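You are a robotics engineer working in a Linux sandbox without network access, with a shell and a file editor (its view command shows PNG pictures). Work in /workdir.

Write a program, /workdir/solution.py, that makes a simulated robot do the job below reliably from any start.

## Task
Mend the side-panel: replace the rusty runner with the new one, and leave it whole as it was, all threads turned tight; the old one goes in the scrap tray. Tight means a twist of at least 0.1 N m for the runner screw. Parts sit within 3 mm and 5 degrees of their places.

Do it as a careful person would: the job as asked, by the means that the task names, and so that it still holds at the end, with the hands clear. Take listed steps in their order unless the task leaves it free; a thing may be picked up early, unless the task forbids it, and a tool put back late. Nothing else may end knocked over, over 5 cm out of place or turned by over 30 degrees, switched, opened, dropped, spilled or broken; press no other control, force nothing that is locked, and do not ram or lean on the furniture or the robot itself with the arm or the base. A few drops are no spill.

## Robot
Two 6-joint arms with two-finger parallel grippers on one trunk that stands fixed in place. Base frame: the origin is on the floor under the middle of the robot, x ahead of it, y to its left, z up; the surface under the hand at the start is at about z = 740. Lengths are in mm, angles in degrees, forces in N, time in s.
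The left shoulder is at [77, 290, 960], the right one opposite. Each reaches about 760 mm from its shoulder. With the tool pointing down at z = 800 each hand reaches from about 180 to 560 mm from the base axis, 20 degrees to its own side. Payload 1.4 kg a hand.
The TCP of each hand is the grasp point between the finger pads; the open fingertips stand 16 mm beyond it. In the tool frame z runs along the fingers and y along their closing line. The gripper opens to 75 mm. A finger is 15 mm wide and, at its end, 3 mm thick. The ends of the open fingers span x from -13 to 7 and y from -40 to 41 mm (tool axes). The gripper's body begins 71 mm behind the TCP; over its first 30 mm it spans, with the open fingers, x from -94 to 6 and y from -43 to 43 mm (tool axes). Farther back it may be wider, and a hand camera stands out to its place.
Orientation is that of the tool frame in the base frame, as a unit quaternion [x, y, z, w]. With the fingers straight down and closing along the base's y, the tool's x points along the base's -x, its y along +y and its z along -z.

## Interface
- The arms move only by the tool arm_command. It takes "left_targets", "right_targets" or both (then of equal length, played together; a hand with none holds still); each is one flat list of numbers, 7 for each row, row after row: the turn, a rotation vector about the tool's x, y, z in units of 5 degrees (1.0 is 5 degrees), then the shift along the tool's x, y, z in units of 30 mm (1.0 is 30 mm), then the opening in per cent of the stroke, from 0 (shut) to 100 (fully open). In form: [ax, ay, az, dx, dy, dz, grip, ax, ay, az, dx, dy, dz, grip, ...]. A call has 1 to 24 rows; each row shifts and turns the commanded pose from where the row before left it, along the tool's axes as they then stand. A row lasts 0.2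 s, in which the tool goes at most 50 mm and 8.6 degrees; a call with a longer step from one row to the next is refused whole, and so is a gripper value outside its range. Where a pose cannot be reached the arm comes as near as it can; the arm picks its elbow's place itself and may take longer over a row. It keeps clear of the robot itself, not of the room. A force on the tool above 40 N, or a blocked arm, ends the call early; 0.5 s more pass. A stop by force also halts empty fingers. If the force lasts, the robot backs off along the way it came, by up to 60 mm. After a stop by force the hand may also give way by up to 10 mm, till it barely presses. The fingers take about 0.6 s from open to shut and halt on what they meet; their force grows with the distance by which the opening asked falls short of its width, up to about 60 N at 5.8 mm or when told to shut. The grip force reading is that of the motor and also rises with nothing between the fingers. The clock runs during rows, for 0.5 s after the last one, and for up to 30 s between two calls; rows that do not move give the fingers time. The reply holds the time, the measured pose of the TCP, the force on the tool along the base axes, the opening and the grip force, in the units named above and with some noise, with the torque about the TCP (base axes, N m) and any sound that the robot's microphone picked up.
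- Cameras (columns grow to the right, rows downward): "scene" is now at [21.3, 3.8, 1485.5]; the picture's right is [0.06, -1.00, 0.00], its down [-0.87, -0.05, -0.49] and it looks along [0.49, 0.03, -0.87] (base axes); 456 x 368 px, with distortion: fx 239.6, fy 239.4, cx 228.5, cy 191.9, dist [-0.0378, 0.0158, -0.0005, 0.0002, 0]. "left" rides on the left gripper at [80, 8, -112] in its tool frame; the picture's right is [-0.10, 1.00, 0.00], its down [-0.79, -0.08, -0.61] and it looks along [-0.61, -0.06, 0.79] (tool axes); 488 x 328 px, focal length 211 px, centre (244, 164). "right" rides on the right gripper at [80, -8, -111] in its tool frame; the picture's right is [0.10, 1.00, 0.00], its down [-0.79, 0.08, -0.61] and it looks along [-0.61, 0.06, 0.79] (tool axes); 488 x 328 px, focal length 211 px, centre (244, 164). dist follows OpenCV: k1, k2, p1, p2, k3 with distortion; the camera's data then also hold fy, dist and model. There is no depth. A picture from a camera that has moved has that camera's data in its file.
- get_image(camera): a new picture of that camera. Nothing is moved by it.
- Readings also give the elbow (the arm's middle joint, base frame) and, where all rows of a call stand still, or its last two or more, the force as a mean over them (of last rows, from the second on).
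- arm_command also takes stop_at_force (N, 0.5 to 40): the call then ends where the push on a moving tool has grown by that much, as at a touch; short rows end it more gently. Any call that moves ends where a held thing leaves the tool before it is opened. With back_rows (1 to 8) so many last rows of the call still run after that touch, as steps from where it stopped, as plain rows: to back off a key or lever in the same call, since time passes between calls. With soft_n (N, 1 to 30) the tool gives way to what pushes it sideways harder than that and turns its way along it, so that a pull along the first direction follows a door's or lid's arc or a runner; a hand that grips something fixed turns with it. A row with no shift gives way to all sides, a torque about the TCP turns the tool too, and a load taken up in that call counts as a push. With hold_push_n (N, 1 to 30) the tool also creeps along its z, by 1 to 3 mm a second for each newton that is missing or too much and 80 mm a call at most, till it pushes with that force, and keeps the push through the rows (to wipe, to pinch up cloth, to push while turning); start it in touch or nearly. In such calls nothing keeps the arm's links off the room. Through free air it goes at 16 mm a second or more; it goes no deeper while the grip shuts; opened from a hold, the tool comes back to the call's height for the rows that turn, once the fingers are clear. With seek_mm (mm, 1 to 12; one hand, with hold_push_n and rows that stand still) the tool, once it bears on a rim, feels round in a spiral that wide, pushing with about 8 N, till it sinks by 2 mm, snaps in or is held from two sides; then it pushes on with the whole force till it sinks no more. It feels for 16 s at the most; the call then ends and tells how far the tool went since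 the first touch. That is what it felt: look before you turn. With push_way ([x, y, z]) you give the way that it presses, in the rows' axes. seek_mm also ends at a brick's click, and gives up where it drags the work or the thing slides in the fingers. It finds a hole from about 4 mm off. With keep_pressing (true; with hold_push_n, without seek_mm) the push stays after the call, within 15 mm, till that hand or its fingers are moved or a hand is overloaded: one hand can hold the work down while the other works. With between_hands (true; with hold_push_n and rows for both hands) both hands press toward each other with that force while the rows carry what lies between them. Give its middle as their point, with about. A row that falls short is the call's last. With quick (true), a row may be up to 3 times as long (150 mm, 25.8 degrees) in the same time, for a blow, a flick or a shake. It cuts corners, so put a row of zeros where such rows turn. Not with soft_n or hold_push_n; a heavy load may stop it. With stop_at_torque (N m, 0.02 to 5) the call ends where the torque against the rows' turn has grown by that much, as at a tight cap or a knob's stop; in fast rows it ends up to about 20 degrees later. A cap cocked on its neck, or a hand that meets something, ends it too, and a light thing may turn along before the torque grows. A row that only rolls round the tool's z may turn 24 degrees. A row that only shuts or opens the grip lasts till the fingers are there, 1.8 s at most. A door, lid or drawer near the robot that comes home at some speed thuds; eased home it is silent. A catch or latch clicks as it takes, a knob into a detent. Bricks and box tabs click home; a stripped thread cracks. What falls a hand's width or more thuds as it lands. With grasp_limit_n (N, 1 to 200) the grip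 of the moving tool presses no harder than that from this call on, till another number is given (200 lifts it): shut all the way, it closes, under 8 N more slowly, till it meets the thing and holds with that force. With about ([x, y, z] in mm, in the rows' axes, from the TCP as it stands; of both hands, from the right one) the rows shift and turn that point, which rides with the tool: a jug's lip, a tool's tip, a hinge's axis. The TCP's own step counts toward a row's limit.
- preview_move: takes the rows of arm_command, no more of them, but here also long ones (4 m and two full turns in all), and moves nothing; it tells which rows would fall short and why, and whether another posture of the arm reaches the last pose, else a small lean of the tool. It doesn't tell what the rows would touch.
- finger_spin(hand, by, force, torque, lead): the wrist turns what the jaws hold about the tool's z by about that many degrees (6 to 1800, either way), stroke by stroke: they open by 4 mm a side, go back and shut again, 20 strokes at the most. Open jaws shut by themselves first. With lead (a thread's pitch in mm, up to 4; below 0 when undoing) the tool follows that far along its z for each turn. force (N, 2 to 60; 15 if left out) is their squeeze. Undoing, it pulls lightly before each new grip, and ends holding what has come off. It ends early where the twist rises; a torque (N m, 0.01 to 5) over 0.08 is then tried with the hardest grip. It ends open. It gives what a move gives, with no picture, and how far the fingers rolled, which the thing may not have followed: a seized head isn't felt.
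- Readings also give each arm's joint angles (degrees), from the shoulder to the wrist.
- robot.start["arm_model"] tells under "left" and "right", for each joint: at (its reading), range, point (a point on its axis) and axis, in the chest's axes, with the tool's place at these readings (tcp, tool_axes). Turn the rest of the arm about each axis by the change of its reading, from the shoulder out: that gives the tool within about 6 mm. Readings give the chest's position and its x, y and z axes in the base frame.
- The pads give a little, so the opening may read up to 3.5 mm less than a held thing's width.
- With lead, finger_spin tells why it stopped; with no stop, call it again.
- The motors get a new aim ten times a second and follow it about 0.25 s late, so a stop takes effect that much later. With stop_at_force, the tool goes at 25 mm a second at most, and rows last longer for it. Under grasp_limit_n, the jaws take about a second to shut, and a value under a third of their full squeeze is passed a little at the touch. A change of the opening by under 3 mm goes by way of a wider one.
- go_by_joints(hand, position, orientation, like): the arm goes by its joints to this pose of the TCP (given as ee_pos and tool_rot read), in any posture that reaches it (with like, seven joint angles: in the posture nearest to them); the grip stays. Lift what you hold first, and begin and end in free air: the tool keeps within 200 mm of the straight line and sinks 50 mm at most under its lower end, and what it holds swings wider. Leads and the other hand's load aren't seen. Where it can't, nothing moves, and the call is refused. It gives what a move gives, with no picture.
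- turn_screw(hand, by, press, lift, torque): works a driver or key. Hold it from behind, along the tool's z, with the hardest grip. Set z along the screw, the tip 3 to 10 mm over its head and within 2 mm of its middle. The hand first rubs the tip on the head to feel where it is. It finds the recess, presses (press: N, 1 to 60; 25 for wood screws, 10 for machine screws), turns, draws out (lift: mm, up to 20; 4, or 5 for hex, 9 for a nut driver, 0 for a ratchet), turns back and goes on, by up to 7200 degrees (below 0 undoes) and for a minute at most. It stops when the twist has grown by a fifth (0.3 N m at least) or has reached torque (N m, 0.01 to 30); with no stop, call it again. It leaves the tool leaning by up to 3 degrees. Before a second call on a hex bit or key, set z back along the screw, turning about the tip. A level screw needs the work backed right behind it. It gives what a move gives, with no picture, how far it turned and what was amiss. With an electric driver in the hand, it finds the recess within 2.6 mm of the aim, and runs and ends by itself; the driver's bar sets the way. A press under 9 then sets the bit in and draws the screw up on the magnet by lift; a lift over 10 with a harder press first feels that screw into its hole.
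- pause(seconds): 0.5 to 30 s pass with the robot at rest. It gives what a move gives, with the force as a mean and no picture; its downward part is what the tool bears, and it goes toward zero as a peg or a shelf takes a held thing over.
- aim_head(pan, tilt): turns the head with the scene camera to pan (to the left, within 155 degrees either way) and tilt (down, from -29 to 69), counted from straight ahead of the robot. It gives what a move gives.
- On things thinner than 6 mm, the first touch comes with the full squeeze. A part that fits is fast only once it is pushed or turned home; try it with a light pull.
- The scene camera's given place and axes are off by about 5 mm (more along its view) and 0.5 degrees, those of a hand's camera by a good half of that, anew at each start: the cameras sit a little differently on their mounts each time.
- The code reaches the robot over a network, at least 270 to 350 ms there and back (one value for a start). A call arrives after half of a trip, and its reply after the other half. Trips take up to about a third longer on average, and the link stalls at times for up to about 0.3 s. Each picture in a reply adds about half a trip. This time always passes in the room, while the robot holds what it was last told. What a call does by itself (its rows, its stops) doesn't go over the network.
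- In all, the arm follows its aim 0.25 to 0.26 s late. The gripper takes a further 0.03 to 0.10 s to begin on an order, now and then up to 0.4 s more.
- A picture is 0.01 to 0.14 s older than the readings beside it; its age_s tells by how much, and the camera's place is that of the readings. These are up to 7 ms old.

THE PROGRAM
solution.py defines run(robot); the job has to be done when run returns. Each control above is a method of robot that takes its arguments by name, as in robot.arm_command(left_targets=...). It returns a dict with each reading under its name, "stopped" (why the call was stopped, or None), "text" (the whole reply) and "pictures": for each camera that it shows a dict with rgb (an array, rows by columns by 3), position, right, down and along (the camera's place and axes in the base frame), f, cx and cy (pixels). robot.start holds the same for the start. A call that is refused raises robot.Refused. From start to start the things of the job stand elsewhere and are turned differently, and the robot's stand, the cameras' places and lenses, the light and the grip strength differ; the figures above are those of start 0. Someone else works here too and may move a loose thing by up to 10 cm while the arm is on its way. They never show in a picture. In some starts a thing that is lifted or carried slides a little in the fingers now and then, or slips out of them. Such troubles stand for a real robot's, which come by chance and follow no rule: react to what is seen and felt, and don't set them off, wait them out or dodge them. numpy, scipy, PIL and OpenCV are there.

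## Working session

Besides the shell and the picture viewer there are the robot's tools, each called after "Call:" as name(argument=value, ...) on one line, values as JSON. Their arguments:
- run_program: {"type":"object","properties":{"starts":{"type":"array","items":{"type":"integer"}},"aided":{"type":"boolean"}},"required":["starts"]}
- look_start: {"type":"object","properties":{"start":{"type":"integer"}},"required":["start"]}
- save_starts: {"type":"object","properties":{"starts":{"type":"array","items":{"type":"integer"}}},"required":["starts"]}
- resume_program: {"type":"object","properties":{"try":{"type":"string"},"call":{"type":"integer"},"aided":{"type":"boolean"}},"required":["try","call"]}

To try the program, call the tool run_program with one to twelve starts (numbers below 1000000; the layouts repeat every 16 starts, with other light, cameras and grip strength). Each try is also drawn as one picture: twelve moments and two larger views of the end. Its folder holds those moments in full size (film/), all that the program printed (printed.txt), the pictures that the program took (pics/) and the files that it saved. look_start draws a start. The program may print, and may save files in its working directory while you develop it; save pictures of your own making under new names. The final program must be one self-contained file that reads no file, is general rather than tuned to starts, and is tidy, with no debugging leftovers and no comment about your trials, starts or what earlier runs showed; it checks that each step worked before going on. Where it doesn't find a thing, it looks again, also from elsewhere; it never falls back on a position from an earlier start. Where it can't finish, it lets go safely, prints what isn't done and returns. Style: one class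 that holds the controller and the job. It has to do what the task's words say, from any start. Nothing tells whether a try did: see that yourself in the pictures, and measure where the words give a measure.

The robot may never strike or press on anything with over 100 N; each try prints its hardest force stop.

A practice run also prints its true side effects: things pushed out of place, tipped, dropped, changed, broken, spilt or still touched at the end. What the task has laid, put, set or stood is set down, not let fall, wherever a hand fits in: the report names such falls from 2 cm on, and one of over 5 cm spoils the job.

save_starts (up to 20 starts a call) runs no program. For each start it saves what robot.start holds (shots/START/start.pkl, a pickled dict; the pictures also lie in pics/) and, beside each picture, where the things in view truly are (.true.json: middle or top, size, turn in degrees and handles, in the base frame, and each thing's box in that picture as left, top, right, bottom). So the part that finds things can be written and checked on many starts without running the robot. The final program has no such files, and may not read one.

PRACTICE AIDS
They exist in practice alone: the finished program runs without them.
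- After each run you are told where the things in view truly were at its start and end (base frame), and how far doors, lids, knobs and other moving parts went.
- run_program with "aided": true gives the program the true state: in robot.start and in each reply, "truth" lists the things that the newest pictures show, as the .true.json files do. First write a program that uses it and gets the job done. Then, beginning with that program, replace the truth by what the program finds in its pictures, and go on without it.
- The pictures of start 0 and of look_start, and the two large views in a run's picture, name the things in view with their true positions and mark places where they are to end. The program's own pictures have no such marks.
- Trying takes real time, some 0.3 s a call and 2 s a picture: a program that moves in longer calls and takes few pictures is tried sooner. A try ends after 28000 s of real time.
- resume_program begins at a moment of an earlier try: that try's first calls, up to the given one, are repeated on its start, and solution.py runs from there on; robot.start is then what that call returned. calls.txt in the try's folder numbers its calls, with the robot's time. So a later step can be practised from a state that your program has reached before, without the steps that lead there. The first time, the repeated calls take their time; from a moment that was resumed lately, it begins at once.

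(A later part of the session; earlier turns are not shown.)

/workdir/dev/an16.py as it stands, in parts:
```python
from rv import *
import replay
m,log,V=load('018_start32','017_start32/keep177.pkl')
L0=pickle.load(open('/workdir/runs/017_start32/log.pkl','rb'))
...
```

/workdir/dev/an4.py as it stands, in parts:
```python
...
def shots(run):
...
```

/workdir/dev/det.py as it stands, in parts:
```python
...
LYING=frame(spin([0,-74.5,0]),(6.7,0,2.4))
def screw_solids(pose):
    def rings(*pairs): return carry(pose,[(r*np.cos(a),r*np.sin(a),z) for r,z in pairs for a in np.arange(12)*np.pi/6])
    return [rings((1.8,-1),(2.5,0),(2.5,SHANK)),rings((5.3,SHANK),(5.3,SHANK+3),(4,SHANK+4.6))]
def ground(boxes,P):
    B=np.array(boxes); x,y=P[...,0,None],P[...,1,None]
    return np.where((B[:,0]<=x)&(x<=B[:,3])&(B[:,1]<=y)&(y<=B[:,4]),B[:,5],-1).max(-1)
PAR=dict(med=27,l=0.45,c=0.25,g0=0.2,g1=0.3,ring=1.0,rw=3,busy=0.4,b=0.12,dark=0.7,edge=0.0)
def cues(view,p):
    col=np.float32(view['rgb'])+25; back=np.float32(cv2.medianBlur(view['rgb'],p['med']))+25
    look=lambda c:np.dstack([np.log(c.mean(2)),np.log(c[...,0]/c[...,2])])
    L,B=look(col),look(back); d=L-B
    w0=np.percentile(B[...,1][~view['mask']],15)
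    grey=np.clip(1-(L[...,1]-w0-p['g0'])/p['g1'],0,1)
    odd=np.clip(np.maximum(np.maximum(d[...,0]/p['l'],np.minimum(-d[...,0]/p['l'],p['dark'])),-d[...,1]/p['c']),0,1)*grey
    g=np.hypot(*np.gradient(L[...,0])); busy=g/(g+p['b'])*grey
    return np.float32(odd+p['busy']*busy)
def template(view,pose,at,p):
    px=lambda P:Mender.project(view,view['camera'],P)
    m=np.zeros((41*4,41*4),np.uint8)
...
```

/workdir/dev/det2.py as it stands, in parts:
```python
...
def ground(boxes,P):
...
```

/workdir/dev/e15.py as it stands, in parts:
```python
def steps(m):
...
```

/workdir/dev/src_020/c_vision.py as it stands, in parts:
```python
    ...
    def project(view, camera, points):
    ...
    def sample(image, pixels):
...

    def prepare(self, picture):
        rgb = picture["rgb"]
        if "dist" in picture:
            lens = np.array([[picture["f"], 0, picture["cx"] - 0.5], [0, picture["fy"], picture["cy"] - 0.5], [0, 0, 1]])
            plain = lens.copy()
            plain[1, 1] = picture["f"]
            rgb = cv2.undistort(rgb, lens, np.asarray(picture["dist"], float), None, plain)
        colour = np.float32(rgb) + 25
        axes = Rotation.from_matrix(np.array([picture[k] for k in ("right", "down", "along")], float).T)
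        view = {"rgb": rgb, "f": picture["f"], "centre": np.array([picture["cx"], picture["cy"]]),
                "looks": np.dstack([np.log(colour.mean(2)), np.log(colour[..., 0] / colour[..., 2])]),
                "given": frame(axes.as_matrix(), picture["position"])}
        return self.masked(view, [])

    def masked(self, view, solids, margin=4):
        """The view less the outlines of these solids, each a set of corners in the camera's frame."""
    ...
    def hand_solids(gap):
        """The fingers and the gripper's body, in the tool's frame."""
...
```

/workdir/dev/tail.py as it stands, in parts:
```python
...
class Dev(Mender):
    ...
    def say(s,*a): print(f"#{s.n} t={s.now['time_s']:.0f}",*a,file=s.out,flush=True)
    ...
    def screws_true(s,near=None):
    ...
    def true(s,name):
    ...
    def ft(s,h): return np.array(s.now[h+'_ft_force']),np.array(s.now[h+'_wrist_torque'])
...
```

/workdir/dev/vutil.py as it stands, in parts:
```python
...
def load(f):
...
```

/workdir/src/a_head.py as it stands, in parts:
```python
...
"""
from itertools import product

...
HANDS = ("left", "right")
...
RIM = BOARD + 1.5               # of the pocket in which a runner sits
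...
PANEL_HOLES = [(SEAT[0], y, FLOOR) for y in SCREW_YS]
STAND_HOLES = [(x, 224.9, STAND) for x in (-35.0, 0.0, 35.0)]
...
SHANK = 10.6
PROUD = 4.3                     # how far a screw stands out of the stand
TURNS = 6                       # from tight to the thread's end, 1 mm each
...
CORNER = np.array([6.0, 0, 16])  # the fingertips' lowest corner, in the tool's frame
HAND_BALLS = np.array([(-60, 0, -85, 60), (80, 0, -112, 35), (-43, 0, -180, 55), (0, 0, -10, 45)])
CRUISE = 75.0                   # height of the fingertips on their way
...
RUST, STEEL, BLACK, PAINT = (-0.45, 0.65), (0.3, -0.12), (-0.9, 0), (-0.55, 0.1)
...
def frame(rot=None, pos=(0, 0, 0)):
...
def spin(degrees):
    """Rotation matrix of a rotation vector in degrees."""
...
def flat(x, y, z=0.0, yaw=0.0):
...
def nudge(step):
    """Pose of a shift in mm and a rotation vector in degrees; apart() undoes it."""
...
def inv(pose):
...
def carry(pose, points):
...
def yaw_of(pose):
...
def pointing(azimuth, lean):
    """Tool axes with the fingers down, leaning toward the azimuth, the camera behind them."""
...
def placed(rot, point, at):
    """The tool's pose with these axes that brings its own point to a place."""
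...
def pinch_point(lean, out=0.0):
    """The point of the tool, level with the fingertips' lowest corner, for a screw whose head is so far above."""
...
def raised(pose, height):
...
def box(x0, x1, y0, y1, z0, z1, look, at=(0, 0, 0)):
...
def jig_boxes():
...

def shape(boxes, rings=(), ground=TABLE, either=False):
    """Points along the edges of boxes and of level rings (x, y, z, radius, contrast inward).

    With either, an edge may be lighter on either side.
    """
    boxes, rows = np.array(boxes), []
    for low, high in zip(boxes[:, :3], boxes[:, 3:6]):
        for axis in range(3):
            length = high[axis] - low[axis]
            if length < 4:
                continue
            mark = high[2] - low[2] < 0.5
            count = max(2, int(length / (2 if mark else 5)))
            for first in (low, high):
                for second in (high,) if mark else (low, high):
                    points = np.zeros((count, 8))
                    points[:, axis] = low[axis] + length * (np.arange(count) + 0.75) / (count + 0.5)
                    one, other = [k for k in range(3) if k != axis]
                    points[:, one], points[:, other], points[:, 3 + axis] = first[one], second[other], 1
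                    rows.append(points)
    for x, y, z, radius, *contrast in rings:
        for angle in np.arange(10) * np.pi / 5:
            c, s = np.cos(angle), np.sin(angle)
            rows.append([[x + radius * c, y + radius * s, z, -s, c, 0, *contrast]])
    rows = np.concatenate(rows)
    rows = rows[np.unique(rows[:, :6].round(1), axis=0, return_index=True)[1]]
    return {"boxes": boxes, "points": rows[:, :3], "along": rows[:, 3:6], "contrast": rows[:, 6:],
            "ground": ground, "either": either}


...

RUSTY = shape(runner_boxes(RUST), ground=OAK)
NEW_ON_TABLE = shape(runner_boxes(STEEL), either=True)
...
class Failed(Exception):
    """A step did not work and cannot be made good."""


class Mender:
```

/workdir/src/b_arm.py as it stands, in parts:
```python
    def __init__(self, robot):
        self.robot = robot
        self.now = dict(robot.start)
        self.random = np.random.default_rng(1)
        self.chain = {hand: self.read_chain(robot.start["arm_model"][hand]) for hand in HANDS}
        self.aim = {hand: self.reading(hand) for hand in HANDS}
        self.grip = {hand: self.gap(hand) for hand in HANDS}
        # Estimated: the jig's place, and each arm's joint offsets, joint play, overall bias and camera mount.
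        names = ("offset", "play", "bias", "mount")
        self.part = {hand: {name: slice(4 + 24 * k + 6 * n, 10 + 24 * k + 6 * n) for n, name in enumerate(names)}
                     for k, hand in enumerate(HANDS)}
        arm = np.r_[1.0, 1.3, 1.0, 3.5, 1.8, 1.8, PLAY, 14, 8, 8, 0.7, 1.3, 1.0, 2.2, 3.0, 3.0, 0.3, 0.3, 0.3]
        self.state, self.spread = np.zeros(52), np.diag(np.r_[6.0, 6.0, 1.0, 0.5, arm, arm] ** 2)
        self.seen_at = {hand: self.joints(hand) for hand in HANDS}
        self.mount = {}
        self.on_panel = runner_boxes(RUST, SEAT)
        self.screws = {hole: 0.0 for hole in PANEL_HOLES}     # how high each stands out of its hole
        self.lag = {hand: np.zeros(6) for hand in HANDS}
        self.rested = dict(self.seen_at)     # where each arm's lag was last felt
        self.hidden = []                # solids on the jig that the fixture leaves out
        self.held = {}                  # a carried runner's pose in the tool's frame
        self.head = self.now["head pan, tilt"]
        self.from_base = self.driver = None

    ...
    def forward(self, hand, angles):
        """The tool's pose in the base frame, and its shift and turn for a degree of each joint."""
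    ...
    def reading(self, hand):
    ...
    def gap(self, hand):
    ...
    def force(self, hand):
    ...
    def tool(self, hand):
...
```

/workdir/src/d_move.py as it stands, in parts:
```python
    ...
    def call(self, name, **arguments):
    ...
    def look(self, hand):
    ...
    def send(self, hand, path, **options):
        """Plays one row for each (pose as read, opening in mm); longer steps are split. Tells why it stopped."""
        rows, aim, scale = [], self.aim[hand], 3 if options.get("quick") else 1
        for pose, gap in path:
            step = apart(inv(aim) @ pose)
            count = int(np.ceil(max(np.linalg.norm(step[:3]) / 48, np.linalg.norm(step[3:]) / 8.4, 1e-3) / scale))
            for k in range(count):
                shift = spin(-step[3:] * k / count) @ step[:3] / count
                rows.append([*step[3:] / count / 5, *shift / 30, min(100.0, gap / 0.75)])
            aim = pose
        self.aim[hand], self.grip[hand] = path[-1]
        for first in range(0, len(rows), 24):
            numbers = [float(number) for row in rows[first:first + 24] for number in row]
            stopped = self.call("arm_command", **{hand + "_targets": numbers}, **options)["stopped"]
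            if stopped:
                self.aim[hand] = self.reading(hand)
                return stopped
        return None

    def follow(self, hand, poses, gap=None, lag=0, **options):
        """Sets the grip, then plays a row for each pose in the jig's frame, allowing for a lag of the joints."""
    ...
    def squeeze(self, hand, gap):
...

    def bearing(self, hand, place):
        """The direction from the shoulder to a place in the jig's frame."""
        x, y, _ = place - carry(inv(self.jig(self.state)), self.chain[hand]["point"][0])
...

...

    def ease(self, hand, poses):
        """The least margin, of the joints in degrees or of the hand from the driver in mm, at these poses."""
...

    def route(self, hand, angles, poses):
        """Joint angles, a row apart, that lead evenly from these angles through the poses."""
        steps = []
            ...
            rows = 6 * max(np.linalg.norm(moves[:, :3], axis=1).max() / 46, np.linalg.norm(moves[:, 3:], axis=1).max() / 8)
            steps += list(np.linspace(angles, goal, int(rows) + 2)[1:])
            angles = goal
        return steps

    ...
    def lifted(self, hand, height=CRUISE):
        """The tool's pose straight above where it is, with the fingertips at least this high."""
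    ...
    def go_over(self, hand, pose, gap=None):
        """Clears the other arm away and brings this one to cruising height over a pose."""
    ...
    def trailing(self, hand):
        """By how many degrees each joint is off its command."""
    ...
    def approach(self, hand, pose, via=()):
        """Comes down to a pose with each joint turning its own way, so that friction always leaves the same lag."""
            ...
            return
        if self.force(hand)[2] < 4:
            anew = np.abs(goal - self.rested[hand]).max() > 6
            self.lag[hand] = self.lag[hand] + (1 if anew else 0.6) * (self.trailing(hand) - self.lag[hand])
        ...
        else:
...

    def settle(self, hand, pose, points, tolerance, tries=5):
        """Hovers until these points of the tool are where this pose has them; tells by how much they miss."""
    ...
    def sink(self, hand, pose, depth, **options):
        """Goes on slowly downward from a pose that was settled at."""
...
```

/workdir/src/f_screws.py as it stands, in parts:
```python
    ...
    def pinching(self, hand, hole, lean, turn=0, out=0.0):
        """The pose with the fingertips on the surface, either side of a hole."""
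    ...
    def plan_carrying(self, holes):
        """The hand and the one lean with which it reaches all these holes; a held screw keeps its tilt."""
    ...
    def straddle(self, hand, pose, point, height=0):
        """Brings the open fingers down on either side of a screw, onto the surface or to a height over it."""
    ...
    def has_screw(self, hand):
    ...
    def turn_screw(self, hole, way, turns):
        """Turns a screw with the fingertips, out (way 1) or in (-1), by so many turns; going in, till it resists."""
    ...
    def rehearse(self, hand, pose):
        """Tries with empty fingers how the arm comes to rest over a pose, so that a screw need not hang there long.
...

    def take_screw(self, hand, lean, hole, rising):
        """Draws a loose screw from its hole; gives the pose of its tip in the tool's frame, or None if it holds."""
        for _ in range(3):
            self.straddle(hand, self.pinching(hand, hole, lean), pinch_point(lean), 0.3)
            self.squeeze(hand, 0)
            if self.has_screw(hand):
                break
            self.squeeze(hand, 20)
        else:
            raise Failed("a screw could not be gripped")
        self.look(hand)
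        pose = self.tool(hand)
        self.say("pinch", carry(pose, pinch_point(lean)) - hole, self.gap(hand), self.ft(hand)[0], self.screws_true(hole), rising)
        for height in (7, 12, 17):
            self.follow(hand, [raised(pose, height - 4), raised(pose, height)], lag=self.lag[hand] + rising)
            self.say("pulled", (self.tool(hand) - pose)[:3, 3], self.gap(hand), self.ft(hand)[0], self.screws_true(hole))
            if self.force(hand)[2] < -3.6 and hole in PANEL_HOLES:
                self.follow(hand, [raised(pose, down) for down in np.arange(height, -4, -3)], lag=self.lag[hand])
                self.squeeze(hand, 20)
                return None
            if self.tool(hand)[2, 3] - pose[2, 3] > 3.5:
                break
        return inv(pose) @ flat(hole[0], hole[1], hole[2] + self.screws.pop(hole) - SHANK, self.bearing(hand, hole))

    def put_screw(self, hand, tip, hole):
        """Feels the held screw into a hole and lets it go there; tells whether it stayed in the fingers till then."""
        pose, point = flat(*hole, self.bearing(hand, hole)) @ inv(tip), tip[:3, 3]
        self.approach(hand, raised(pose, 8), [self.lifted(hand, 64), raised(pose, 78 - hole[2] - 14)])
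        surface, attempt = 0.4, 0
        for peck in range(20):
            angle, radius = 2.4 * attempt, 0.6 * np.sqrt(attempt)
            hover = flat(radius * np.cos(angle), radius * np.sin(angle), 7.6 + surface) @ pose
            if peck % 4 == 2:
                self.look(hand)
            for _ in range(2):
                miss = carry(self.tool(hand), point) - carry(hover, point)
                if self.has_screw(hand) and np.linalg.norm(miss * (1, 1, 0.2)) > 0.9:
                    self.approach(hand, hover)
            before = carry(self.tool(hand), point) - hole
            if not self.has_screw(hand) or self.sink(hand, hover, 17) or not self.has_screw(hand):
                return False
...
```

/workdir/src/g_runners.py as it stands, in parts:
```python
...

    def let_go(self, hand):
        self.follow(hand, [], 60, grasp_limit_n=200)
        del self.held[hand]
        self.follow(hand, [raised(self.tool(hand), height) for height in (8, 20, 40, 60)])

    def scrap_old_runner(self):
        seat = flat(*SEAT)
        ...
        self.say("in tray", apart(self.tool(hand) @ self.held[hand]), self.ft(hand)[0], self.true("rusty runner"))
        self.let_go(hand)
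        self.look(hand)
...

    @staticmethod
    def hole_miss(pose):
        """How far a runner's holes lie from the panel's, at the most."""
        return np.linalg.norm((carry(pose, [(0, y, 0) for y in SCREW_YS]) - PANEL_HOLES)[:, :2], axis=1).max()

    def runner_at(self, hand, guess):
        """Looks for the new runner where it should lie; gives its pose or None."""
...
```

```bash
cd /workdir; grep -h STOPPED runs/02[12]*/out.txt | sed 's/^#[0-9]* t=[0-9]* //; s/[0-9.]\+/N/g' | sort | uniq -c | sort -rn | head; grep -B3 -A4 "left the tool" runs/022_start*/out.txt | cut -c1-210 | head -70
cp -r src dev/src_023; git mv 2>/dev/null; mv src/h_job.py src/i_job.py; mv src/g_runners.py src/h_runners.py
python3 - <<'P'
import re
def sub(f,a,b,n=1):
    s=open(f).read(); assert s.count(a)>=1,(f,a); open(f,'w').write(s.replace(a,b,n))
# head
sub('src/a_head.py','''HAND_BALLS =''','''PAD = np.array([1.0, 0, 12])    # where the fingertips hold a fallen screw
LEANS = range(-34, 42, 5)
HAND_BALLS =''')
sub('src/a_head.py','''def shape(boxes''','''def screw_solids(pose):
    """Points round a screw's shank and round its head; the pose is its tip's, with z toward the head."""
    shank, head = ((1.8, -1), (2.5, 0), (2.5, SHANK)), ((5.3, SHANK), (5.3, SHANK + 3), (4, SHANK + 4.6))
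    return [carry(pose, [(r * np.cos(a), r * np.sin(a), z) for r, z in rings for a in np.arange(12) * np.pi / 6])
            for rings in (shank, head)]


def in_hole(hole, out):
    """The pose of a screw that stands so far out of a hole."""
    return flat(hole[0], hole[1], hole[2] + out - SHANK)


def loose_in(hole):
    """How far a loose screw stands out of a hole."""
    return TURNS if hole in PANEL_HOLES else PROUD


def shape(boxes''')
sub('src/a_head.py','''RUSTY = shape(''','''LYING = frame(spin([0, -74.5, 0]), (6.7, 0, 2.4))      # a screw, from the ground under its middle
STANDING = flat(0, 0, 1.2)
RUSTY = shape(''')
sub('src/a_head.py','''    """A step did not work and cannot be made good."""
''','''    """A step did not work and cannot be made good."""


class Slipped(Failed):
    """What a hand carried has left its fingers."""
''')
sub('src/b_arm.py','''        self.head = ''','''        self.laden = set()              # the hands that carry something
        self.head = ''')
# move
sub('src/d_move.py','''        rows, aim, scale = [], self.aim[hand], 3 if options.get("quick") else 1
''','''        rows, aims, aim, scale = [], [], self.aim[hand], 3 if options.get("quick") else 1
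''')
sub('src/d_move.py','''            aim = pose
''','''                aims.append(aim @ nudge(step * (k + 1) / count))
            aim = pose
''')
sub('src/d_move.py','''            stopped = self.call("arm_command", **{hand + "_targets": numbers}, **options)["stopped"]
            if stopped:
                self.aim[hand] = self.reading(hand)
                return stopped
        return None
''','''            reply = self.call("arm_command", **{hand + "_targets": numbers}, **options)
            short = next((text for name, text in reply.items() if "out of reach" in name), None)
            if reply["stopped"]:
                self.aim[hand] = self.reading(hand)
            elif short:                 # the row that falls short is the call's last
                self.aim[hand] = aims[first + int(re.findall(r"row (\\d+)", short)[-1]) - 1]
            if hand in self.laden and (self.gap(hand) < 2 or "left the tool" in str(reply["stopped"])):
                self.laden.remove(hand)
                raise Slipped(f"the {hand} hand lost what it carried")
            if reply["stopped"] or short:
                return reply["stopped"] or short
        return None
''')
sub('src/a_head.py','from itertools','import re\nfrom itertools')
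sub('src/d_move.py','''    def bearing(''','''    def release(self, hand, gap, heights):
        """Opens the fingers where they are, and rises by these heights."""
        self.laden.discard(hand)
        self.held.pop(hand, None)
        self.follow(hand, [], gap, grasp_limit_n=200)
        self.follow(hand, [raised(self.tool(hand), height) for height in heights])

    def bearing(''')
sub('src/d_move.py','''        """Joint angles, a row apart, that lead evenly from these angles through the poses."""''','''        """Joint angles, a row apart, that lead evenly through the poses; the shoulder makes up for any dip."""''')
sub('src/d_move.py','''            steps += list(np.linspace(angles, goal, int(rows) + 2)[1:])
''','''            heights = np.linspace(carry(way[0], CORNER)[2], carry(way[-1], CORNER)[2], int(rows) + 2)
            for between, height in zip(np.linspace(angles, goal, len(heights))[1:], heights[1:]):
                pose, rates = self.forward(hand, between)
                between[1] += max(0, height - 3 - carry(pose, CORNER)[2]) / min(rates[2, 1], -2)
                steps.append(between)
''')
sub('src/d_move.py','''        if self.force(hand)[2] < 4:
''','''        if np.abs(self.trailing(hand)).max() > 6:       # the command is not what it was taken for
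            self.aim[hand], self.lag[hand] = self.reading(hand), np.zeros(6)
        elif self.force(hand)[2] < 4:
''')
sub('src/d_move.py','''    def ease(self''','''    def ground(self, points, margin):
        """The height of what is on the jig under these points, or within a margin beside them."""
        heads = [box(-5, 5, -5, 5, 0, out + 4.6, STEEL, hole) for hole, out in self.screws.items()]
        boxes, places = np.array(jig_boxes() + self.on_panel + heads), np.asarray(points)[..., None, :2]
        under = np.all((places > boxes[:, :2] - margin) & (places < boxes[:, 3:5] + margin), axis=-1)
        return np.where(under, boxes[:, 5], -1).max(-1)

    def clearance(self, pose, gap, margin):
        """How high the hand keeps over the jig and over what may lie on the table."""
        body, *fingers = self.hand_solids(gap)
        edges = np.concatenate([np.linspace(one, other, 4) for solid in fingers for one, other in combinations(solid, 2)])
        edges, body = carry(pose, edges), carry(pose, body + [(105, y, z) for y in (-30, 30) for z in (-105, -135)])
        return min(*edges[:, 2] - self.ground(edges, margin), *body[:, 2] - np.maximum(self.ground(body, 30), 28) - 6)

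    def ease(self''')
sub('src/a_head.py','import product','import combinations, product')
# screws
s=open('src/f_screws.py').read()
i=s.index('    def take_screw(')
s=s[:i]+'''    def take_screw(self, hand, lean, hole, rising):
        """Draws a loose screw from its hole; gives the pose of its tip in the tool's frame, or None if it holds.

        The pull stays under the panel's weight; a screw that hangs on its last thread is turned meanwhile.
        """
        for _ in range(3):
            self.straddle(hand, self.pinching(hand, hole, lean), pinch_point(lean), 0.3)
            self.squeeze(hand, 0)
            if self.has_screw(hand):
                break
            self.squeeze(hand, 20)
        else:
            del self.screws[hole]
            raise Slipped("a screw is not in its hole")
        self.look(hand)
        first, middle, height = self.tool(hand), flat(*hole, self.bearing(hand, hole)), 7
        self.say("pinch", carry(first, pinch_point(lean)) - hole, self.gap(hand), self.ft(hand)[0], self.screws_true(hole), rising)
        poses = [middle @ flat(0, 0, 0, turn) @ inv(middle) @ first for turn in (15, 30, 45, 60)]
        for pose in [first, first] + [pose for pose in poses if self.ease(hand, [pose]) > 0] + [None]:
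            last = last if pose is None else pose
            self.follow(hand, [raised(last, height - 2), raised(last, height)], lag=self.lag[hand] + rising)
            pull = -self.force(hand)[2]
            self.say("pulled", height, (self.tool(hand) - first)[:3, 3], self.gap(hand), self.ft(hand)[0], self.screws_true(hole))
            if self.tool(hand)[2, 3] - first[2, 3] > 3.5 and pull < 3.4:
                self.laden.add(hand)
                return inv(first) @ raised(middle, self.screws.pop(hole) - SHANK)
            height += np.clip(2 * (3.4 - pull), -3, 5)
        self.follow(hand, [raised(last, down) for down in np.arange(height, -4, -3)], lag=self.lag[hand])
        self.squeeze(hand, 20)
        return None

    def put_screw(self, hand, pose, tip, hole, pecks):
        """Feels the held screw into a hole, from just over the pose that has its tip there, and lets it go.

        Tells whether it was felt to go in.
        """
        surface, attempt = 0.4, 0
        for peck in range(pecks):
            angle, radius = 2.4 * attempt, 0.6 * np.sqrt(attempt)
            hover = flat(radius * np.cos(angle), radius * np.sin(angle), 7.6 + surface) @ pose
            if peck % 4 == 2:
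                self.look(hand)
            for _ in range(2):
                if np.linalg.norm((carry(self.tool(hand), tip) - carry(hover, tip)) * (1, 1, 0.2)) > 0.9:
                    self.approach(hand, hover)
            before = carry(self.tool(hand), tip) - hole
            self.sink(hand, hover, 17)
            depth = carry(self.tool(hand), tip)[2] - hole[2]
            self.say("peck", attempt, before, carry(self.tool(hand), tip) - hole, self.gap(hand), self.ft(hand)[0], self.screws_true(hole))
            went_in = depth < surface - 2.7
            if went_in or not self.has_screw(hand):
                break
            attempt += 1
            if depth > surface + 1.8:       # the screw has slid down in the fingers
                surface, attempt = depth, 0
        went_in = went_in and self.has_screw(hand)
        self.release(hand, 20, (10, 25))
        self.say("let go", self.screws_true(hole), self.true("runner"))
        return went_in

    def move_screw(self, source, target):
        """Takes a loose screw from the panel to the stand or back, and fetches it again if it falls."""
        spare = source if source in STAND_HOLES else target
        for _ in range(9):
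            hand, lean = self.plan_carrying([source, target])
            self.say("move", hand, lean)
            known, rising = self.rehearse(hand, self.pinching(hand, target, lean))
            try:
                tip = self.take_screw(hand, lean, source, rising)
                if tip is None:
                    if source in PANEL_HOLES:
                        self.turn_screw(source, 1, 1)
                    continue
                self.state, self.spread, self.seen_at, self.rested, self.lag = known
                pose = flat(*target, self.bearing(hand, target)) @ inv(tip)
                self.approach(hand, raised(pose, 8), [self.lifted(hand, 64), raised(pose, 64 - target[2])])
                if self.put_screw(hand, pose, tip[:3, 3], target, 16):
                    self.screws[target] = loose_in(target)
                    return
            except Slipped as slip:
                print(f"Looking for a screw: {slip}.")
            source = self.rescue(carry(self.tool(hand), PAD), spare)
            if source == target:
                return
        raise Failed("a screw could not be taken from its hole to the next")
'''
open('src/f_screws.py','w').write(s)
open('src/g_fallen.py','w').write('''
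    # ------------------------------------------------------------------ fallen screws

    def overlook(self, place, known):
        """Views down on a place from three sides, each with how screw-like it looks where no known screw is."""
        def viewing(hand, turn, lean):
            return placed(pointing(self.bearing(hand, place) + turn, lean), CORNER + (1.3 * lean - 28, 0, 0), (*place[:2], 70))

        views = []
        hand = max(HANDS, key=lambda hand: min(self.ease(hand, [viewing(hand, 0, 14)]), 15) + (hand == "left"))
        for turn in (0, -50, 50):
            poses = [viewing(hand, turn, lean) for lean in (0, 7, 14, 22, 30, 38)]
            poses = [pose for pose in poses if self.ease(hand, [pose]) > 3]
            if poses:
                self.go_over(hand, poses[0], 50)
                views.append(self.glints(self.look(hand), known))
        return views

    def glints(self, view, known):
        """The view with a cue for bare metal: grey, rich in detail and unlike what lies round it."""
        light, warmth = np.moveaxis(view["looks"], 2, 0)
        around = self.prepare_looks(cv2.medianBlur(view["rgb"], 19))
        grey = np.clip(1.5 - 4 * (warmth - np.percentile(around[~view["mask"], 1], 15)), 0, 1)
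        odd = np.clip(np.maximum(np.abs(light - around[..., 0]) / 0.35, (around[..., 1] - warmth) / 0.45), 0, 1)
        detail = np.sqrt(np.maximum(cv2.cornerMinEigenVal(light.copy(), 3), 0))
        others = self.masked(view, [carry(inv(view["camera"]), screw_solids(pose)[1]) for pose in known], 1)
        return {**view, "glints": np.float32(grey * (0.4 * odd + detail / (detail + 0.1)) * ~others["mask"]),
                "open": cv2.erode(np.float32(~view["mask"]), np.ones((21, 21)), borderValue=0)}

    def screw_kernel(self, view, place, pose):
        """A kernel that compares the inside of a screw's outline with its surroundings."""
        inside, middle = np.zeros((180, 180), np.uint8), self.project(view, view["camera"], place)
        for solid in screw_solids(flat(*place) @ pose):
            pixels = 4 * (self.project(view, view["camera"], solid) - middle) + 90
            cv2.fillConvexPoly(inside, cv2.convexHull(np.int32(np.clip(pixels, 0, 180))), 1)
        ring = cv2.dilate(inside, cv2.getStructuringElement(cv2.MORPH_ELLIPSE, (33, 33))) - inside
        kernel = inside / inside.sum() - 0.7 * ring / max(ring.sum(), 1)
        return 16 * cv2.resize(kernel, (45, 45), interpolation=cv2.INTER_AREA)

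    def match_screw(self, views, middle, half, turn):
        """The score and the pose of the screw, lying or upright, that fits the views best in a small square."""
        side = np.linspace(-half, half, 31)
        places = np.dstack([*np.meshgrid(side + middle[0], side + middle[1]), np.zeros((31, 31))])
        places[..., 2] = self.ground(places, -1.7)
        sunk, middle = places.copy(), np.median(places, axis=(0, 1))
        for hole in PANEL_HOLES + STAND_HOLES:
            sunk[np.linalg.norm(places - hole, axis=2) < 2.5, 2] += loose_in(hole) - SHANK - STANDING[2, 3]
        poses = [(flat(0, 0, 0, yaw) @ LYING, places) for yaw in range(0, 360, turn)] + [(STANDING, sunk)]
        scores, seen = np.zeros((len(poses), 31, 31)), np.zeros((31, 31))
        for view in views:
            pixels = self.project(view, view["camera"], places)
            shown = self.sample(view["open"], pixels) > 0.99
            if shown.any():
                low, high = np.maximum(np.int32(pixels[shown].min(0)) - 30, 0), np.int32(pixels[shown].max(0)) + 30
                seen += shown
                for score, (pose, at) in zip(scores, poses):
                    match = cv2.filter2D(view["glints"][low[1]:high[1], low[0]:high[0]], -1, self.screw_kernel(view, middle, pose))
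                    score += shown * self.sample(match, self.project(view, view["camera"], at) - low)
        scores *= (self.ground(places, 3) < places[..., 2] + 3) / np.maximum(seen, 2)
        kind, *at = np.unravel_index(scores.argmax(), scores.shape)
        return scores.max(), flat(*poses[kind][1][tuple(at)]) @ poses[kind][0]

    def known_screws(self, misses):
        """The screws in their holes and in the jig's corners, and what twice proved to be no screw."""
        corners = [in_hole((74 * x, 161 * y, 20.2), -3) for x in (-1, 1) for y in (-1, 1)]
        wrong = [one for one, other in combinations(misses, 2) if np.linalg.norm((one - other)[:3, 3]) < 4]
        return [in_hole(hole, out) for hole, out in self.screws.items()] + corners + wrong

    def find_screw(self, near, known):
        """The pose of a fallen screw and the views that show it; looks about a place first, then farther round."""
        around = [np.array([x, y, 0]) for x in (-140, -20, 100) for y in range(-200, 341, 135)]
        for place in [near] + sorted(around, key=lambda place: np.linalg.norm(place - near)):
            for _ in range(2):
                views = self.overlook(place, known)
                cells = [place[:2] + cell for cell in product(range(-60, 61, 30), repeat=2)]
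                score, screw = max((self.match_screw(views, cell, 15, 20) for cell in cells), key=lambda match: match[0])
                self.say("screw?", place, round(score, 2), carry(screw, (0, 0, 7)), screw[2, 2], self.screws_true(screw[:2, 3]))
                if score < 0.3:
                    break
                moved, place = np.linalg.norm((screw[:3, 3] - place)[:2]), carry(screw, (0, 0, 7))
                if moved < 35:
                    score, screw = self.match_screw(views, place, 4, 5)
                    if score > 0.38:
                        return screw, views
                    break
        raise Failed("a fallen screw was not found")

    def screw_grips(self, screw, quarters):
        """The ways to grip a loose screw across its head or from end to end, as (cost, hand, pose)."""
        grips, lowest = [], carry(screw, (0, 0, SHANK + 1.6))[2] - 5.6
        for quarter, lean in product(quarters, LEANS):
            endways = quarter % 180 > 0 and screw[2, 2] < 0.5
            pose = placed(pointing(yaw_of(screw) + quarter, lean), PAD, carry(screw, (0, 0, 7 if endways else SHANK + 1.6)))
            pose = raised(pose, lowest - carry(pose, [CORNER, (-5, 0, 16)])[:, 2].min())
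            room = [margin for margin in (0, 1.5, 3) if self.clearance(raised(pose, 3), 18 + 4 * endways, margin) > 0]
            for hand in HANDS if room else ():
                margin = self.ease(hand, [pose, raised(pose, 55)])
                if margin > 0:
                    grips.append((10 * endways + 4 * (3 - max(room)) + 6 - min(margin, 6), hand, pose))
        return grips

    def plan_rescue(self, screw, hole):
        """The hand, its pose at a fallen screw and the one in which it lets go, and whether that is in the hole.

        Gripped with the fingers leaning one way, a lying screw comes upright as they lean the other way.
        Where they can't, it is first laid where they can.
        """
        def righting(screw, grips):
            """The best (cost, hand, grip, goal) that stands this screw in the hole."""
            plans = [(60, None, None, None)]
            for cost, hand, grip in grips:
                held = inv(grip) @ screw
                for worse, rot in stances[hand]:
                    tilt = np.degrees(np.arccos(np.clip(rot[2] @ held[:3, 2], -1, 1)))
                    plans.append((cost + worse + tilt, hand, grip, placed(rot, held[:3, 3], hole)))
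            return min(plans, key=lambda plan: plan[0])

        stances = {hand: [] for hand in HANDS}
        for hand, turn, lean in product(HANDS, range(-100, 101, 25), LEANS):
            pose = placed(pointing(self.bearing(hand, hole) + turn, lean), PAD, np.add(hole, (0, 0, 10)))
            margin = self.ease(hand, [pose, raised(pose, 55)])
            if margin > 0 and self.clearance(pose, 20, 3) > 0:
                stances[hand].append((8 - min(margin, 8) + abs(turn) / 50, pose[:3, :3]))
        grips = self.screw_grips(screw, (0, 90, 180, 270))
        if not grips:
            raise Failed("a fallen screw lies where the fingers can't reach it")
        plans = [(*righting(screw, grips), True)]
        if plans[0][0] > 22:
            places = [np.add(hole, (-11 if hole[0] < 0 else 11, 0, 0)), (15, 110, RIM), (15, 0, RIM)]
            for (rank, place), yaw in product(enumerate(places), range(0, 360, 30)):
                laid = flat(*place, yaw) @ LYING
                later = 14 + 5 * rank + righting(laid, self.screw_grips(laid, (0, 180)))[0]
                for cost, hand, grip in sorted(grips, key=lambda grip: grip[0]):
                    goal = laid @ inv(screw) @ grip
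                    if later + cost > min(plan[0] for plan in plans):
                        break
                    if self.ease(hand, [goal, raised(goal, 55)]) > 2 and self.clearance(raised(goal, 3), 22, 3) > 0:
                        plans.append((later + cost, hand, grip, goal, False))
        plans = [plan for plan in plans if plan[1]]
        if not plans:
            raise Failed("a fallen screw can't be set upright")
        self.say("rescue plan", [round(plan[0]) for plan in plans])
        return min(plans, key=lambda plan: plan[0])[1:]

    def rescue(self, near, spare):
        """Finds a fallen screw and stands it in a spare hole of the stand; gives the hole in which it then is."""
        misses = []
        for _ in range(14):
            known = self.known_screws(misses)
            screw, views = self.find_screw(near, known)
            for hole in PANEL_HOLES + STAND_HOLES:
                if hole not in self.screws and np.abs(screw - in_hole(hole, loose_in(hole))).max() < 3 and screw[2, 2] > 0.5:
                    self.screws[hole] = loose_in(hole)
                    return hole
            hand, grip, goal, upright = self.plan_rescue(screw, spare)
            self.say("rescue", hand, upright, [(round(yaw_of(p)), round(np.degrees(np.arcsin(-p[2, 0])))) for p in (grip, goal)])
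            self.go_over(hand, grip, 22 if abs(grip[:3, 1] @ screw[:3, 2]) > 0.5 else 18)
            for height in (30, 24):
                self.approach(hand, raised(grip, height))
                self.look(hand)
            self.settle(hand, raised(grip, 24), PAD, 1.0, 3)
            self.sink(hand, raised(grip, 24), 26)
            self.squeeze(hand, 0)
            held, near = inv(self.tool(hand)) @ screw, screw[:3, 3]
            self.say("gripped", self.gap(hand), carry(held, (0, 0, SHANK + 1.6)), self.ft(hand)[0], self.screws_true(near))
            if not (self.has_screw(hand) if upright else 8 < self.gap(hand) < 17):
                misses += [screw] * (self.gap(hand) < 2)
                self.release(hand, 20, (10, 25))
                continue
            held[1, 3] = (inv(grip) @ screw)[1, 3]
            goal = goal @ inv(grip) @ screw @ inv(held)
            self.laden.add(hand)
            try:
                self.follow(hand, [raised(self.tool(hand), height) for height in (8, 20, 35)])
                self.go_over(hand, goal)
                self.approach(hand, raised(goal, 16))
                self.look(hand)
                if upright:
                    self.approach(hand, raised(goal, 9))
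                    self.look(hand)
                    self.put_screw(hand, goal, held[:3, 3], spare, 8)
                else:
                    self.settle(hand, raised(goal, 16), PAD, 2, 2)
                    self.sink(hand, raised(goal, 16), 19)
                    self.release(hand, 22, (10, 25))
            except Slipped as slip:
                print(f"Looking for a screw: {slip}.")
            near = carry(self.tool(hand), PAD)
        raise Failed("a fallen screw could not be put back")
''')
sub('src/c_vision.py','''    def prepare(self, picture):''','''    @staticmethod
    def prepare_looks(rgb):
        colour = np.float32(rgb) + 25
        return np.dstack([np.log(colour.mean(2)), np.log(colour[..., 0] / colour[..., 2])])

    def prepare(self, picture):''')
sub('src/c_vision.py','''        colour = np.float32(rgb) + 25
        axes''','''        axes''')
sub('src/c_vision.py','''                "looks": np.dstack([np.log(colour.mean(2)), np.log(colour[..., 0] / colour[..., 2])]),
                "given"''','''                "looks": self.prepare_looks(rgb), "given"''')
sub('src/h_runners.py','''    def let_go(self, hand):
        self.follow(hand, [], 60, grasp_limit_n=200)
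        del self.held[hand]
        self.follow(hand, [raised(self.tool(hand), height) for height in (8, 20, 40, 60)])

''','')
sub('src/h_runners.py','self.let_go(hand)','self.release(hand, 60, (8, 20, 40, 60))',5)
P
cat > dev/off.py <<'P'
# offline controller from a snapshot
import sys,time,glob; sys.path.insert(0,'/workdir/dev')
from vutil import *
exec(''.join(open(f).read() for f in sorted(glob.glob('/workdir/src/[a-x]_*.py'))))
class R: pass
def offline(run,keep=None):
    r=R(); r.start=pickle.load(open(f'/workdir/runs/{run}/log.pkl','rb'))[0][1]
    m=Mender(r); m.__dict__.update(pickle.load(open(keep or sorted(glob.glob(f'/workdir/runs/{run}/keep*.pkl'))[0],'rb')))
    m.say=lambda *a:None; m.screws_true=lambda *a:None
    return m
P
cat > dev/det3.py <<'P'
from off import *
for s in sys.argv[1:]:
    m=offline(f'023_start{s}')
    for k,sh in enumerate(pickle.load(open(f'/workdir/runs/023_start{s}/shots.pkl','rb'))):
        t0=time.time(); m.screws=dict(sh['screws']); known=m.known_screws([])
        V=[m.glints({**v,'looks':m.prepare_looks(v['rgb'])},known) for v in sh['views']]
        res=sorted((m.match_screw(V,sh['true'][:2]+c+[6,-4],15,20) for c in product(range(-60,61,30),repeat=2)),key=lambda r:-r[0])
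        d=lambda r:np.hypot(*(carry(r[1],(0,0,7))-sh['true'])[:2]); bad=[r for r in res if d(r)>16][0]
        sc,pose=m.match_screw(V,carry(res[0][1],(0,0,7)),4,5); t1=time.time()
        try:
            hand,grip,goal,up=m.plan_rescue(pose,STAND_HOLES[2]); pl=(hand,up,[(round(yaw_of(p)),round(np.degrees(np.arcsin(-p[2,0])))) for p in (grip,goal)],goal[:2,3].round(),round(np.degrees(np.arccos((goal@inv(grip)@pose)[2,2]))))
        except Failed as e: pl=e
        print(s,k,sh['true'],'%.2f'%sc,(carry(pose,(0,0,7))-sh['true']).round(1),'up' if pose[2,2]>.9 else round(yaw_of(pose)),'false %.2f'%bad[0],'t %.0f %.0f'%(t1-t0,time.time()-t1),pl,flush=True)
P
cd dev; export OMP_NUM_THREADS=1; (python3 det3.py 56 51 > /tmp/a.txt 2>&1 & python3 det3.py 57 62 > /tmp/b.txt 2>&1; wait); cat /tmp/a.txt /tmp/b.txt
```

```text
     22 STOPPED stopped in row N (right hand): the torque grew by the amount asked; the commanded pose is now the measured one
     19 STOPPED stopped in row N (left hand): the torque grew by the amount asked; the commanded pose is now the measured one
      4 STOPPED stopped in row N (left hand): the held thing left the tool; the commanded pose is now the measured one
      3 STOPPED stopped in row N (right hand): the held thing left the tool; the commanded pose is now the measured one
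runs/022_start62/out.txt-#64 t=159    lag [ 0.32 -1.16  0.81  0.11  0.38  0.44] [-0.   -2.38 -2.42  4.8  -0.    0.  ] [ 6.16 -0.21  3.63 -0.09  0.7  -0.1 ]
runs/022_start62/out.txt-#65 t=161       in hand 44.3 51.7 [([7.3, 1.0, 10.5], 0, 0)]
runs/022_start62/out.txt-#65 t=161    lag [ 0.41 -0.96  0.2   0.85  0.65  0.47] [-0.   -2.38 -2.42  4.8  -0.   -0.  ] [ 0.13  0.1  -0.7   0.25  0.31 -0.06]
runs/022_start62/out.txt:#66 t=164 STOPPED stopped in row 9 (right hand): the held thing left the tool; the commanded pose is now the measured one
runs/022_start62/out.txt-#66 t=164       in hand 0.0 40.4 [([27.6, 14.4, 24.4], -1, 0)]
runs/022_start62/out.txt-#66 t=164    lag [0. 0. 0. 0. 0. 0.] [-0.   -2.38 -2.42  4.8  -0.   -0.  ] [-5.89  0.35 -3.93 -0.14 -0.82  0.18]
runs/022_start62/out.txt-#68 t=167 turning left 14 100
runs/022_start62/out.txt-#71 t=178    lag [-0.39 -0.51 -0.38  0.33  0.39  0.17] [ 0.   -1.73 -3.71  5.44  0.    0.  ] [ 3.18  1.   -6.75 -0.56  0.48 -0.42]
Still running in the background as job /tmp/bash_jobs.1000/b441602584b7 (pid 6512).
```

```bash
cat /tmp/a.txt /tmp/b.txt; cd /workdir; grep -h -B2 -A1 "left the tool" runs/021_start*/out.txt | cut -c1-170
```

```text
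56 0 [-138.  -61.   10.] 0.61 [ 0.  -0.5 -2.8] up false 0.49 t 5 10 ('left', True, [(180, 1), (173, 1)], array([ 36., 225.]), 0)
56 1 [  7. 140.  33.] 0.55 [ 1.7  0.  -1.4] -15 false 0.30 t 5 12 ('left', True, [(165, 41), (-87, -34)], array([ 35., 233.]), 1)
56 2 [  6. 216.  24.] 0.52 [ 0.7 -0.7 -0.4] -5 false 0.17 t 6 13 ('left', True, [(175, 41), (-87, -34)], array([ 35., 233.]), 0)
56 3 [-136.  -86.    6.] 0.60 [-0.  -0.5 -2.7] -55 false 0.49 t 5 8 ('left', True, [(125, 36), (-87, -34)], array([ 35., 232.]), 5)
56 4 [-40. 224.  24.] 0.53 [ 0.6 -0.7 -0.4] -5 false 0.19 t 5 10 ('left', True, [(175, 41), (-87, -34)], array([ 35., 233.]), 0)
56 5 [  1. 219.  24.] 0.56 [ 1.2 -0.2 -0.4] -15 false 0.15 t 5 11 ('left', True, [(165, 41), (-87, -34)], array([ 35., 233.]), 1)
56 6 [-132.  -97.    6.] 0.65 [ 0.  -0.5 -2.7] 115 false 0.49 t 5 69 ('left', False, [(115, 1), (-90, 1)], array([ 46., 231.]), 74)
56 7 [ 43. 188.   4.] 0.60 [-1.2 -0.  -0.7] 165 false 0.21 t 6 66 ('left', False, [(75, 26), (-180, 26)], array([ 42., 225.]), 74)
56 8 [-28. -31.  33.] 0.70 [ 0.1 -0.6 -0.1] 165 false 0.30 t 5 71 ('left', False, [(165, 6), (-90, 6)], array([ 46., 230.]), 74)
56 9 [-30.  23.  33.] 0.80 [ 0.5  0.2 -0.1] 50 false 0.31 t 6 62 ('left', False, [(140, 16), (150, 16)], array([ 44., 226.]), 74)
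56 10 [ 28. 231.  24.] 0.57 [ 0.9 -0.3 -0.4] 25 false 0.15 t 5 13 ('left', True, [(-155, 41), (-87, -34)], array([ 35., 233.]), 1)
56 11 [ -2. 131.  33.] 0.65 [ 1.7 -1.  -1.4] 0 false 0.33 t 6 69 ('left', True, [(180, 31), (-87, -34)], array([ 35., 231.]), 9)
56 12 [-94. 142.   4.] 0.56 [ 0.6 -0.5 -0.7] -5 false 0.20 t 6 10 ('left', True, [(175, 36), (-87, -34)], array([ 35., 232.]), 4)
56 13 [-96. 222.   4.] 0.59 [-0.4 -0.3 -0.7] -175 false 0.53 t 6 10 ('left', True, [(-175, -19), (173, 41)], array([ 31., 225.]), 15)
56 14 [-140.  -75.    6.] 0.69 [ 0.1  0.5 -2.7] 135 false 0.47 t 5 67 ('left', False, [(135, -4), (-90, -4)], array([ 46., 232.]), 74)
57 0 [-21. -39.  36.] 0.79 [-1.  -0.3  0.8] up false 0.31 t 6 11 ('left', True, [(180, 16), (167, 16)], array([ 33., 225.]), 0)
57 1 [-26.  32.  33.] 0.81 [-0.   0.5 -0.1] 60 false 0.36 t 5 10 ('left', True, [(-120, 31), (-93, -34)], array([ 35., 231.]), 9)
57 2 [-103.  158.    4.] 0.60 [ 0.5  0.5 -0.7] 30 false 0.19 t 6 9 ('left', True, [(30, -29), (167, 41)], array([ 28., 226.]), 5)
57 3 [ 51. 216.  24.] 0.49 [ 0.2 -0.7 -0.4] -10 false 0.21 t 6 11 ('left', True, [(170, 41), (-93, -34)], array([ 35., 233.]), 1)
57 4 [ 11. 218.  24.] 0.56 [-0.  -0.3 -0.4] 55 false 0.18 t 7 12 ('left', True, [(55, -34), (167, 41)], array([ 27., 227.]), 0)
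57 5 [-38. 236.  24.] 0.57 [ 1.  -0.2 -0.4] -25 false 0.19 t 5 11 ('left', True, [(155, 41), (-93, -34)], array([ 35., 233.]), 0)
57 6 [ 26. -44.  33.] 0.50 [ 0.5  0.2 -1.4] 100 false 0.20 t 6 8 a fallen screw lies where the fingers can't reach it
57 7 [ 14. 224.  28.] 0.65 [ 0.  -0.5 -0.5] up false 0.17 t 5 11 ('left', True, [(180, 1), (167, 1)], array([ 36., 225.]), 0)
57 8 [ 15. -23.  37.] 0.74 [-0.5 -0.7 -1.5] up false 0.50 t 5 11 ('left', True, [(180, 21), (167, 21)], array([ 32., 226.]), 0)
57 9 [-25. -30.  36.] 0.84 [-0.3 -0.3  0.8] up false 0.60 t 5 11 ('left', True, [(180, 16), (167, 16)], array([ 33., 225.]), 0)
57 10 [-22.  33.  33.] 0.78 [-0.7  0.4 -0.1] 85 false 0.54 t 5 68 ('left', False, [(85, 1), (-90, 1)], array([ 46., 231.]), 74)
57 11 [ 31. 192.   4.] 0.56 [ 0.3 -0.1 -0.7] 105 false 0.19 t 5 64 ('left', False, [(105, 26), (-90, 26)], array([ 46., 226.]), 74)
57 12 [-39. 197.   4.] 0.57 [-0.2 -0.1 -0.7] 130 false 0.18 t 5 9 a fallen screw lies where the fingers can't reach it
62 0 [ 41. 231.  24.] 0.61 [ 0.1 -1.  -0.4] -165 false 0.18 t 6 75 ('left', False, [(-165, 11), (-90, 11)], array([ 46., 229.]), 75)
62 1 [-39. 229.  24.] 0.59 [ 0.9  0.  -0.4] -20 false 0.18 t 5 13 ('left', True, [(160, 41), (-98, -34)], array([ 36., 233.]), 1)
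62 2 [  2. 235.  24.] 0.58 [-0.3  0.1 -0.4] -90 false 0.20 t 7 13 ('left', True, [(-90, -34), (162, 41)], array([ 27., 227.]), 0)
62 3 [-108.  178.    4.] 0.54 [-0.4 -0.9 -0.7] -105 false 0.21 t 6 10 ('left', True, [(-105, -29), (162, 41)], array([ 28., 227.]), 5)
62 4 [-36.  28.  33.] 0.63 [-0.1 -0.3 -0.1] 45 false 0.36 t 6 9 a fallen screw lies where the fingers can't reach it
62 5 [-17.  69.  33.] 0.69 [ 0.2  0.7 -0.1] 45 false 0.33 t 7 11 ('left', True, [(45, -34), (162, 41)], array([ 27., 227.]), 0)
62 6 [-28. 184.   4.] 0.57 [-0.4 -0.1 -0.7] 150 false 0.16 t 6 9 a fallen screw lies where the fingers can't reach it
#135 t=362 peck 0 [ 0.01 -0.47  4.89] [-0.74 -0.    0.3 ] 9.3 [-1.1  0.   7. ] [([-1, 225, 27], -30, 0)]
#136 t=365    lag [ 0.34 -0.04 -1.82  1.3   0.54  0.73] [ 0.   -3.59 -2.15  5.75  0.    0.  ] [-0.02  0.72 -1.02 -0.11  0.21 -0.22]
#137 t=366 STOPPED stopped in row 1 (left hand): the held thing left the tool; the commanded pose is now the measured one
#137 t=366    lag [0. 0. 0. 0. 0. 0.] [-0.   -3.59 -2.15  5.75 -0.   -0.  ] [ 0.92  0.26 -1.56 -0.21  0.35 -0.22]
--
#112 t=314    lag [ 0.31 -0.55 -0.48  0.5   0.82  0.37] [ 0.   -4.56 -2.19  6.74  0.    0.  ] [ 0.12  0.08  0.04 -0.05 -0.    0.15]
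#114 t=318    lag [ 0.19 -0.47 -0.54  0.42  0.55  0.35] [-0.   -4.53 -2.21  6.74 -0.    0.  ] [-0.4  -0.01  0.36  0.22 -0.06 -0.09]
#115 t=322 STOPPED stopped in row 9 (left hand): the held thing left the tool; the commanded pose is now the measured one
#115 t=322    lag [0. 0. 0. 0. 0. 0.] [ 0.   -4.53 -2.21  6.74  0.    0.  ] [-0.32 -0.29 -0.04 -0.13 -0.36  0.12]
--
#140 t=365 stroke 217 9.4 [-5.6 -1.4  0.3] [([-25, -85, 31], -42, 0)]
#141 t=368    back [ 1.28 -0.71 -0.78] -1.5 [-0.85  0.1   0.  ] True
#142 t=370 STOPPED stopped in row 6 (right hand): the held thing left the tool; the commanded pose is now the measured one
#142 t=370 stroke 217 0.0 [-2.2 -1.3  0. ] [([-25, -85, 31], -106, 0)]
--
#202 t=493 lifted 9.1 [-0.7 -1.1 -6.4] [([-25, 104, 42], -132, 2)]
#203 t=495 MOVED oak side-panel [540.0, 80.0, 773.0] [542.0, 88.0, 773.0]
#204 t=496 STOPPED stopped in row 1 (left hand): the held thing left the tool; the commanded pose is now the measured one
#204 t=496    lag [0. 0. 0. 0. 0. 0.] [-0.   -1.93 -3.44  5.38 -0.   -0.  ] [  1.75  -0.69 -14.82   0.87   2.3   -0.85]
--
#177 t=431 stroke 140 9.6 [-3.1  3.   1.4] [([-25, 105, 32], 38, 1)]
#178 t=434    back [ 1.58 -1.85 -0.61] -1.5 [-0.47  0.55  0.  ] True
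#179 t=437 STOPPED stopped in row 7 (left hand): the held thing left the tool; the commanded pose is now the measured one
#179 t=437 stroke 140 0.0 [ 1.1 -0.4 -0.9] [([-25, 105, 31], -62, 0)]
--
#115 t=315    lag [ 0.05 -1.37 -0.15  1.1   0.28  0.24] [-0.   -2.6  -2.14  4.74 -0.    0.  ] [ 0.12  0.72  0.14  0.12  0.23 -0.09]
#117 t=318    lag [ 0.07 -1.7   0.9  -0.22  0.18  0.25] [-0.   -2.6  -2.13  4.73 -0.   -0.  ] [-0.02  0.49  0.75 -0.13 -0.6  -0.01]
#118 t=320 STOPPED stopped in row 8 (right hand): the held thing left the tool; the commanded pose is now the measured one
#118 t=320    lag [0. 0. 0. 0. 0. 0.] [ 0.   -2.6  -2.13  4.73  0.    0.  ] [ -3.26   5.54 -10.25  -0.1    1.31  -0.11]
```

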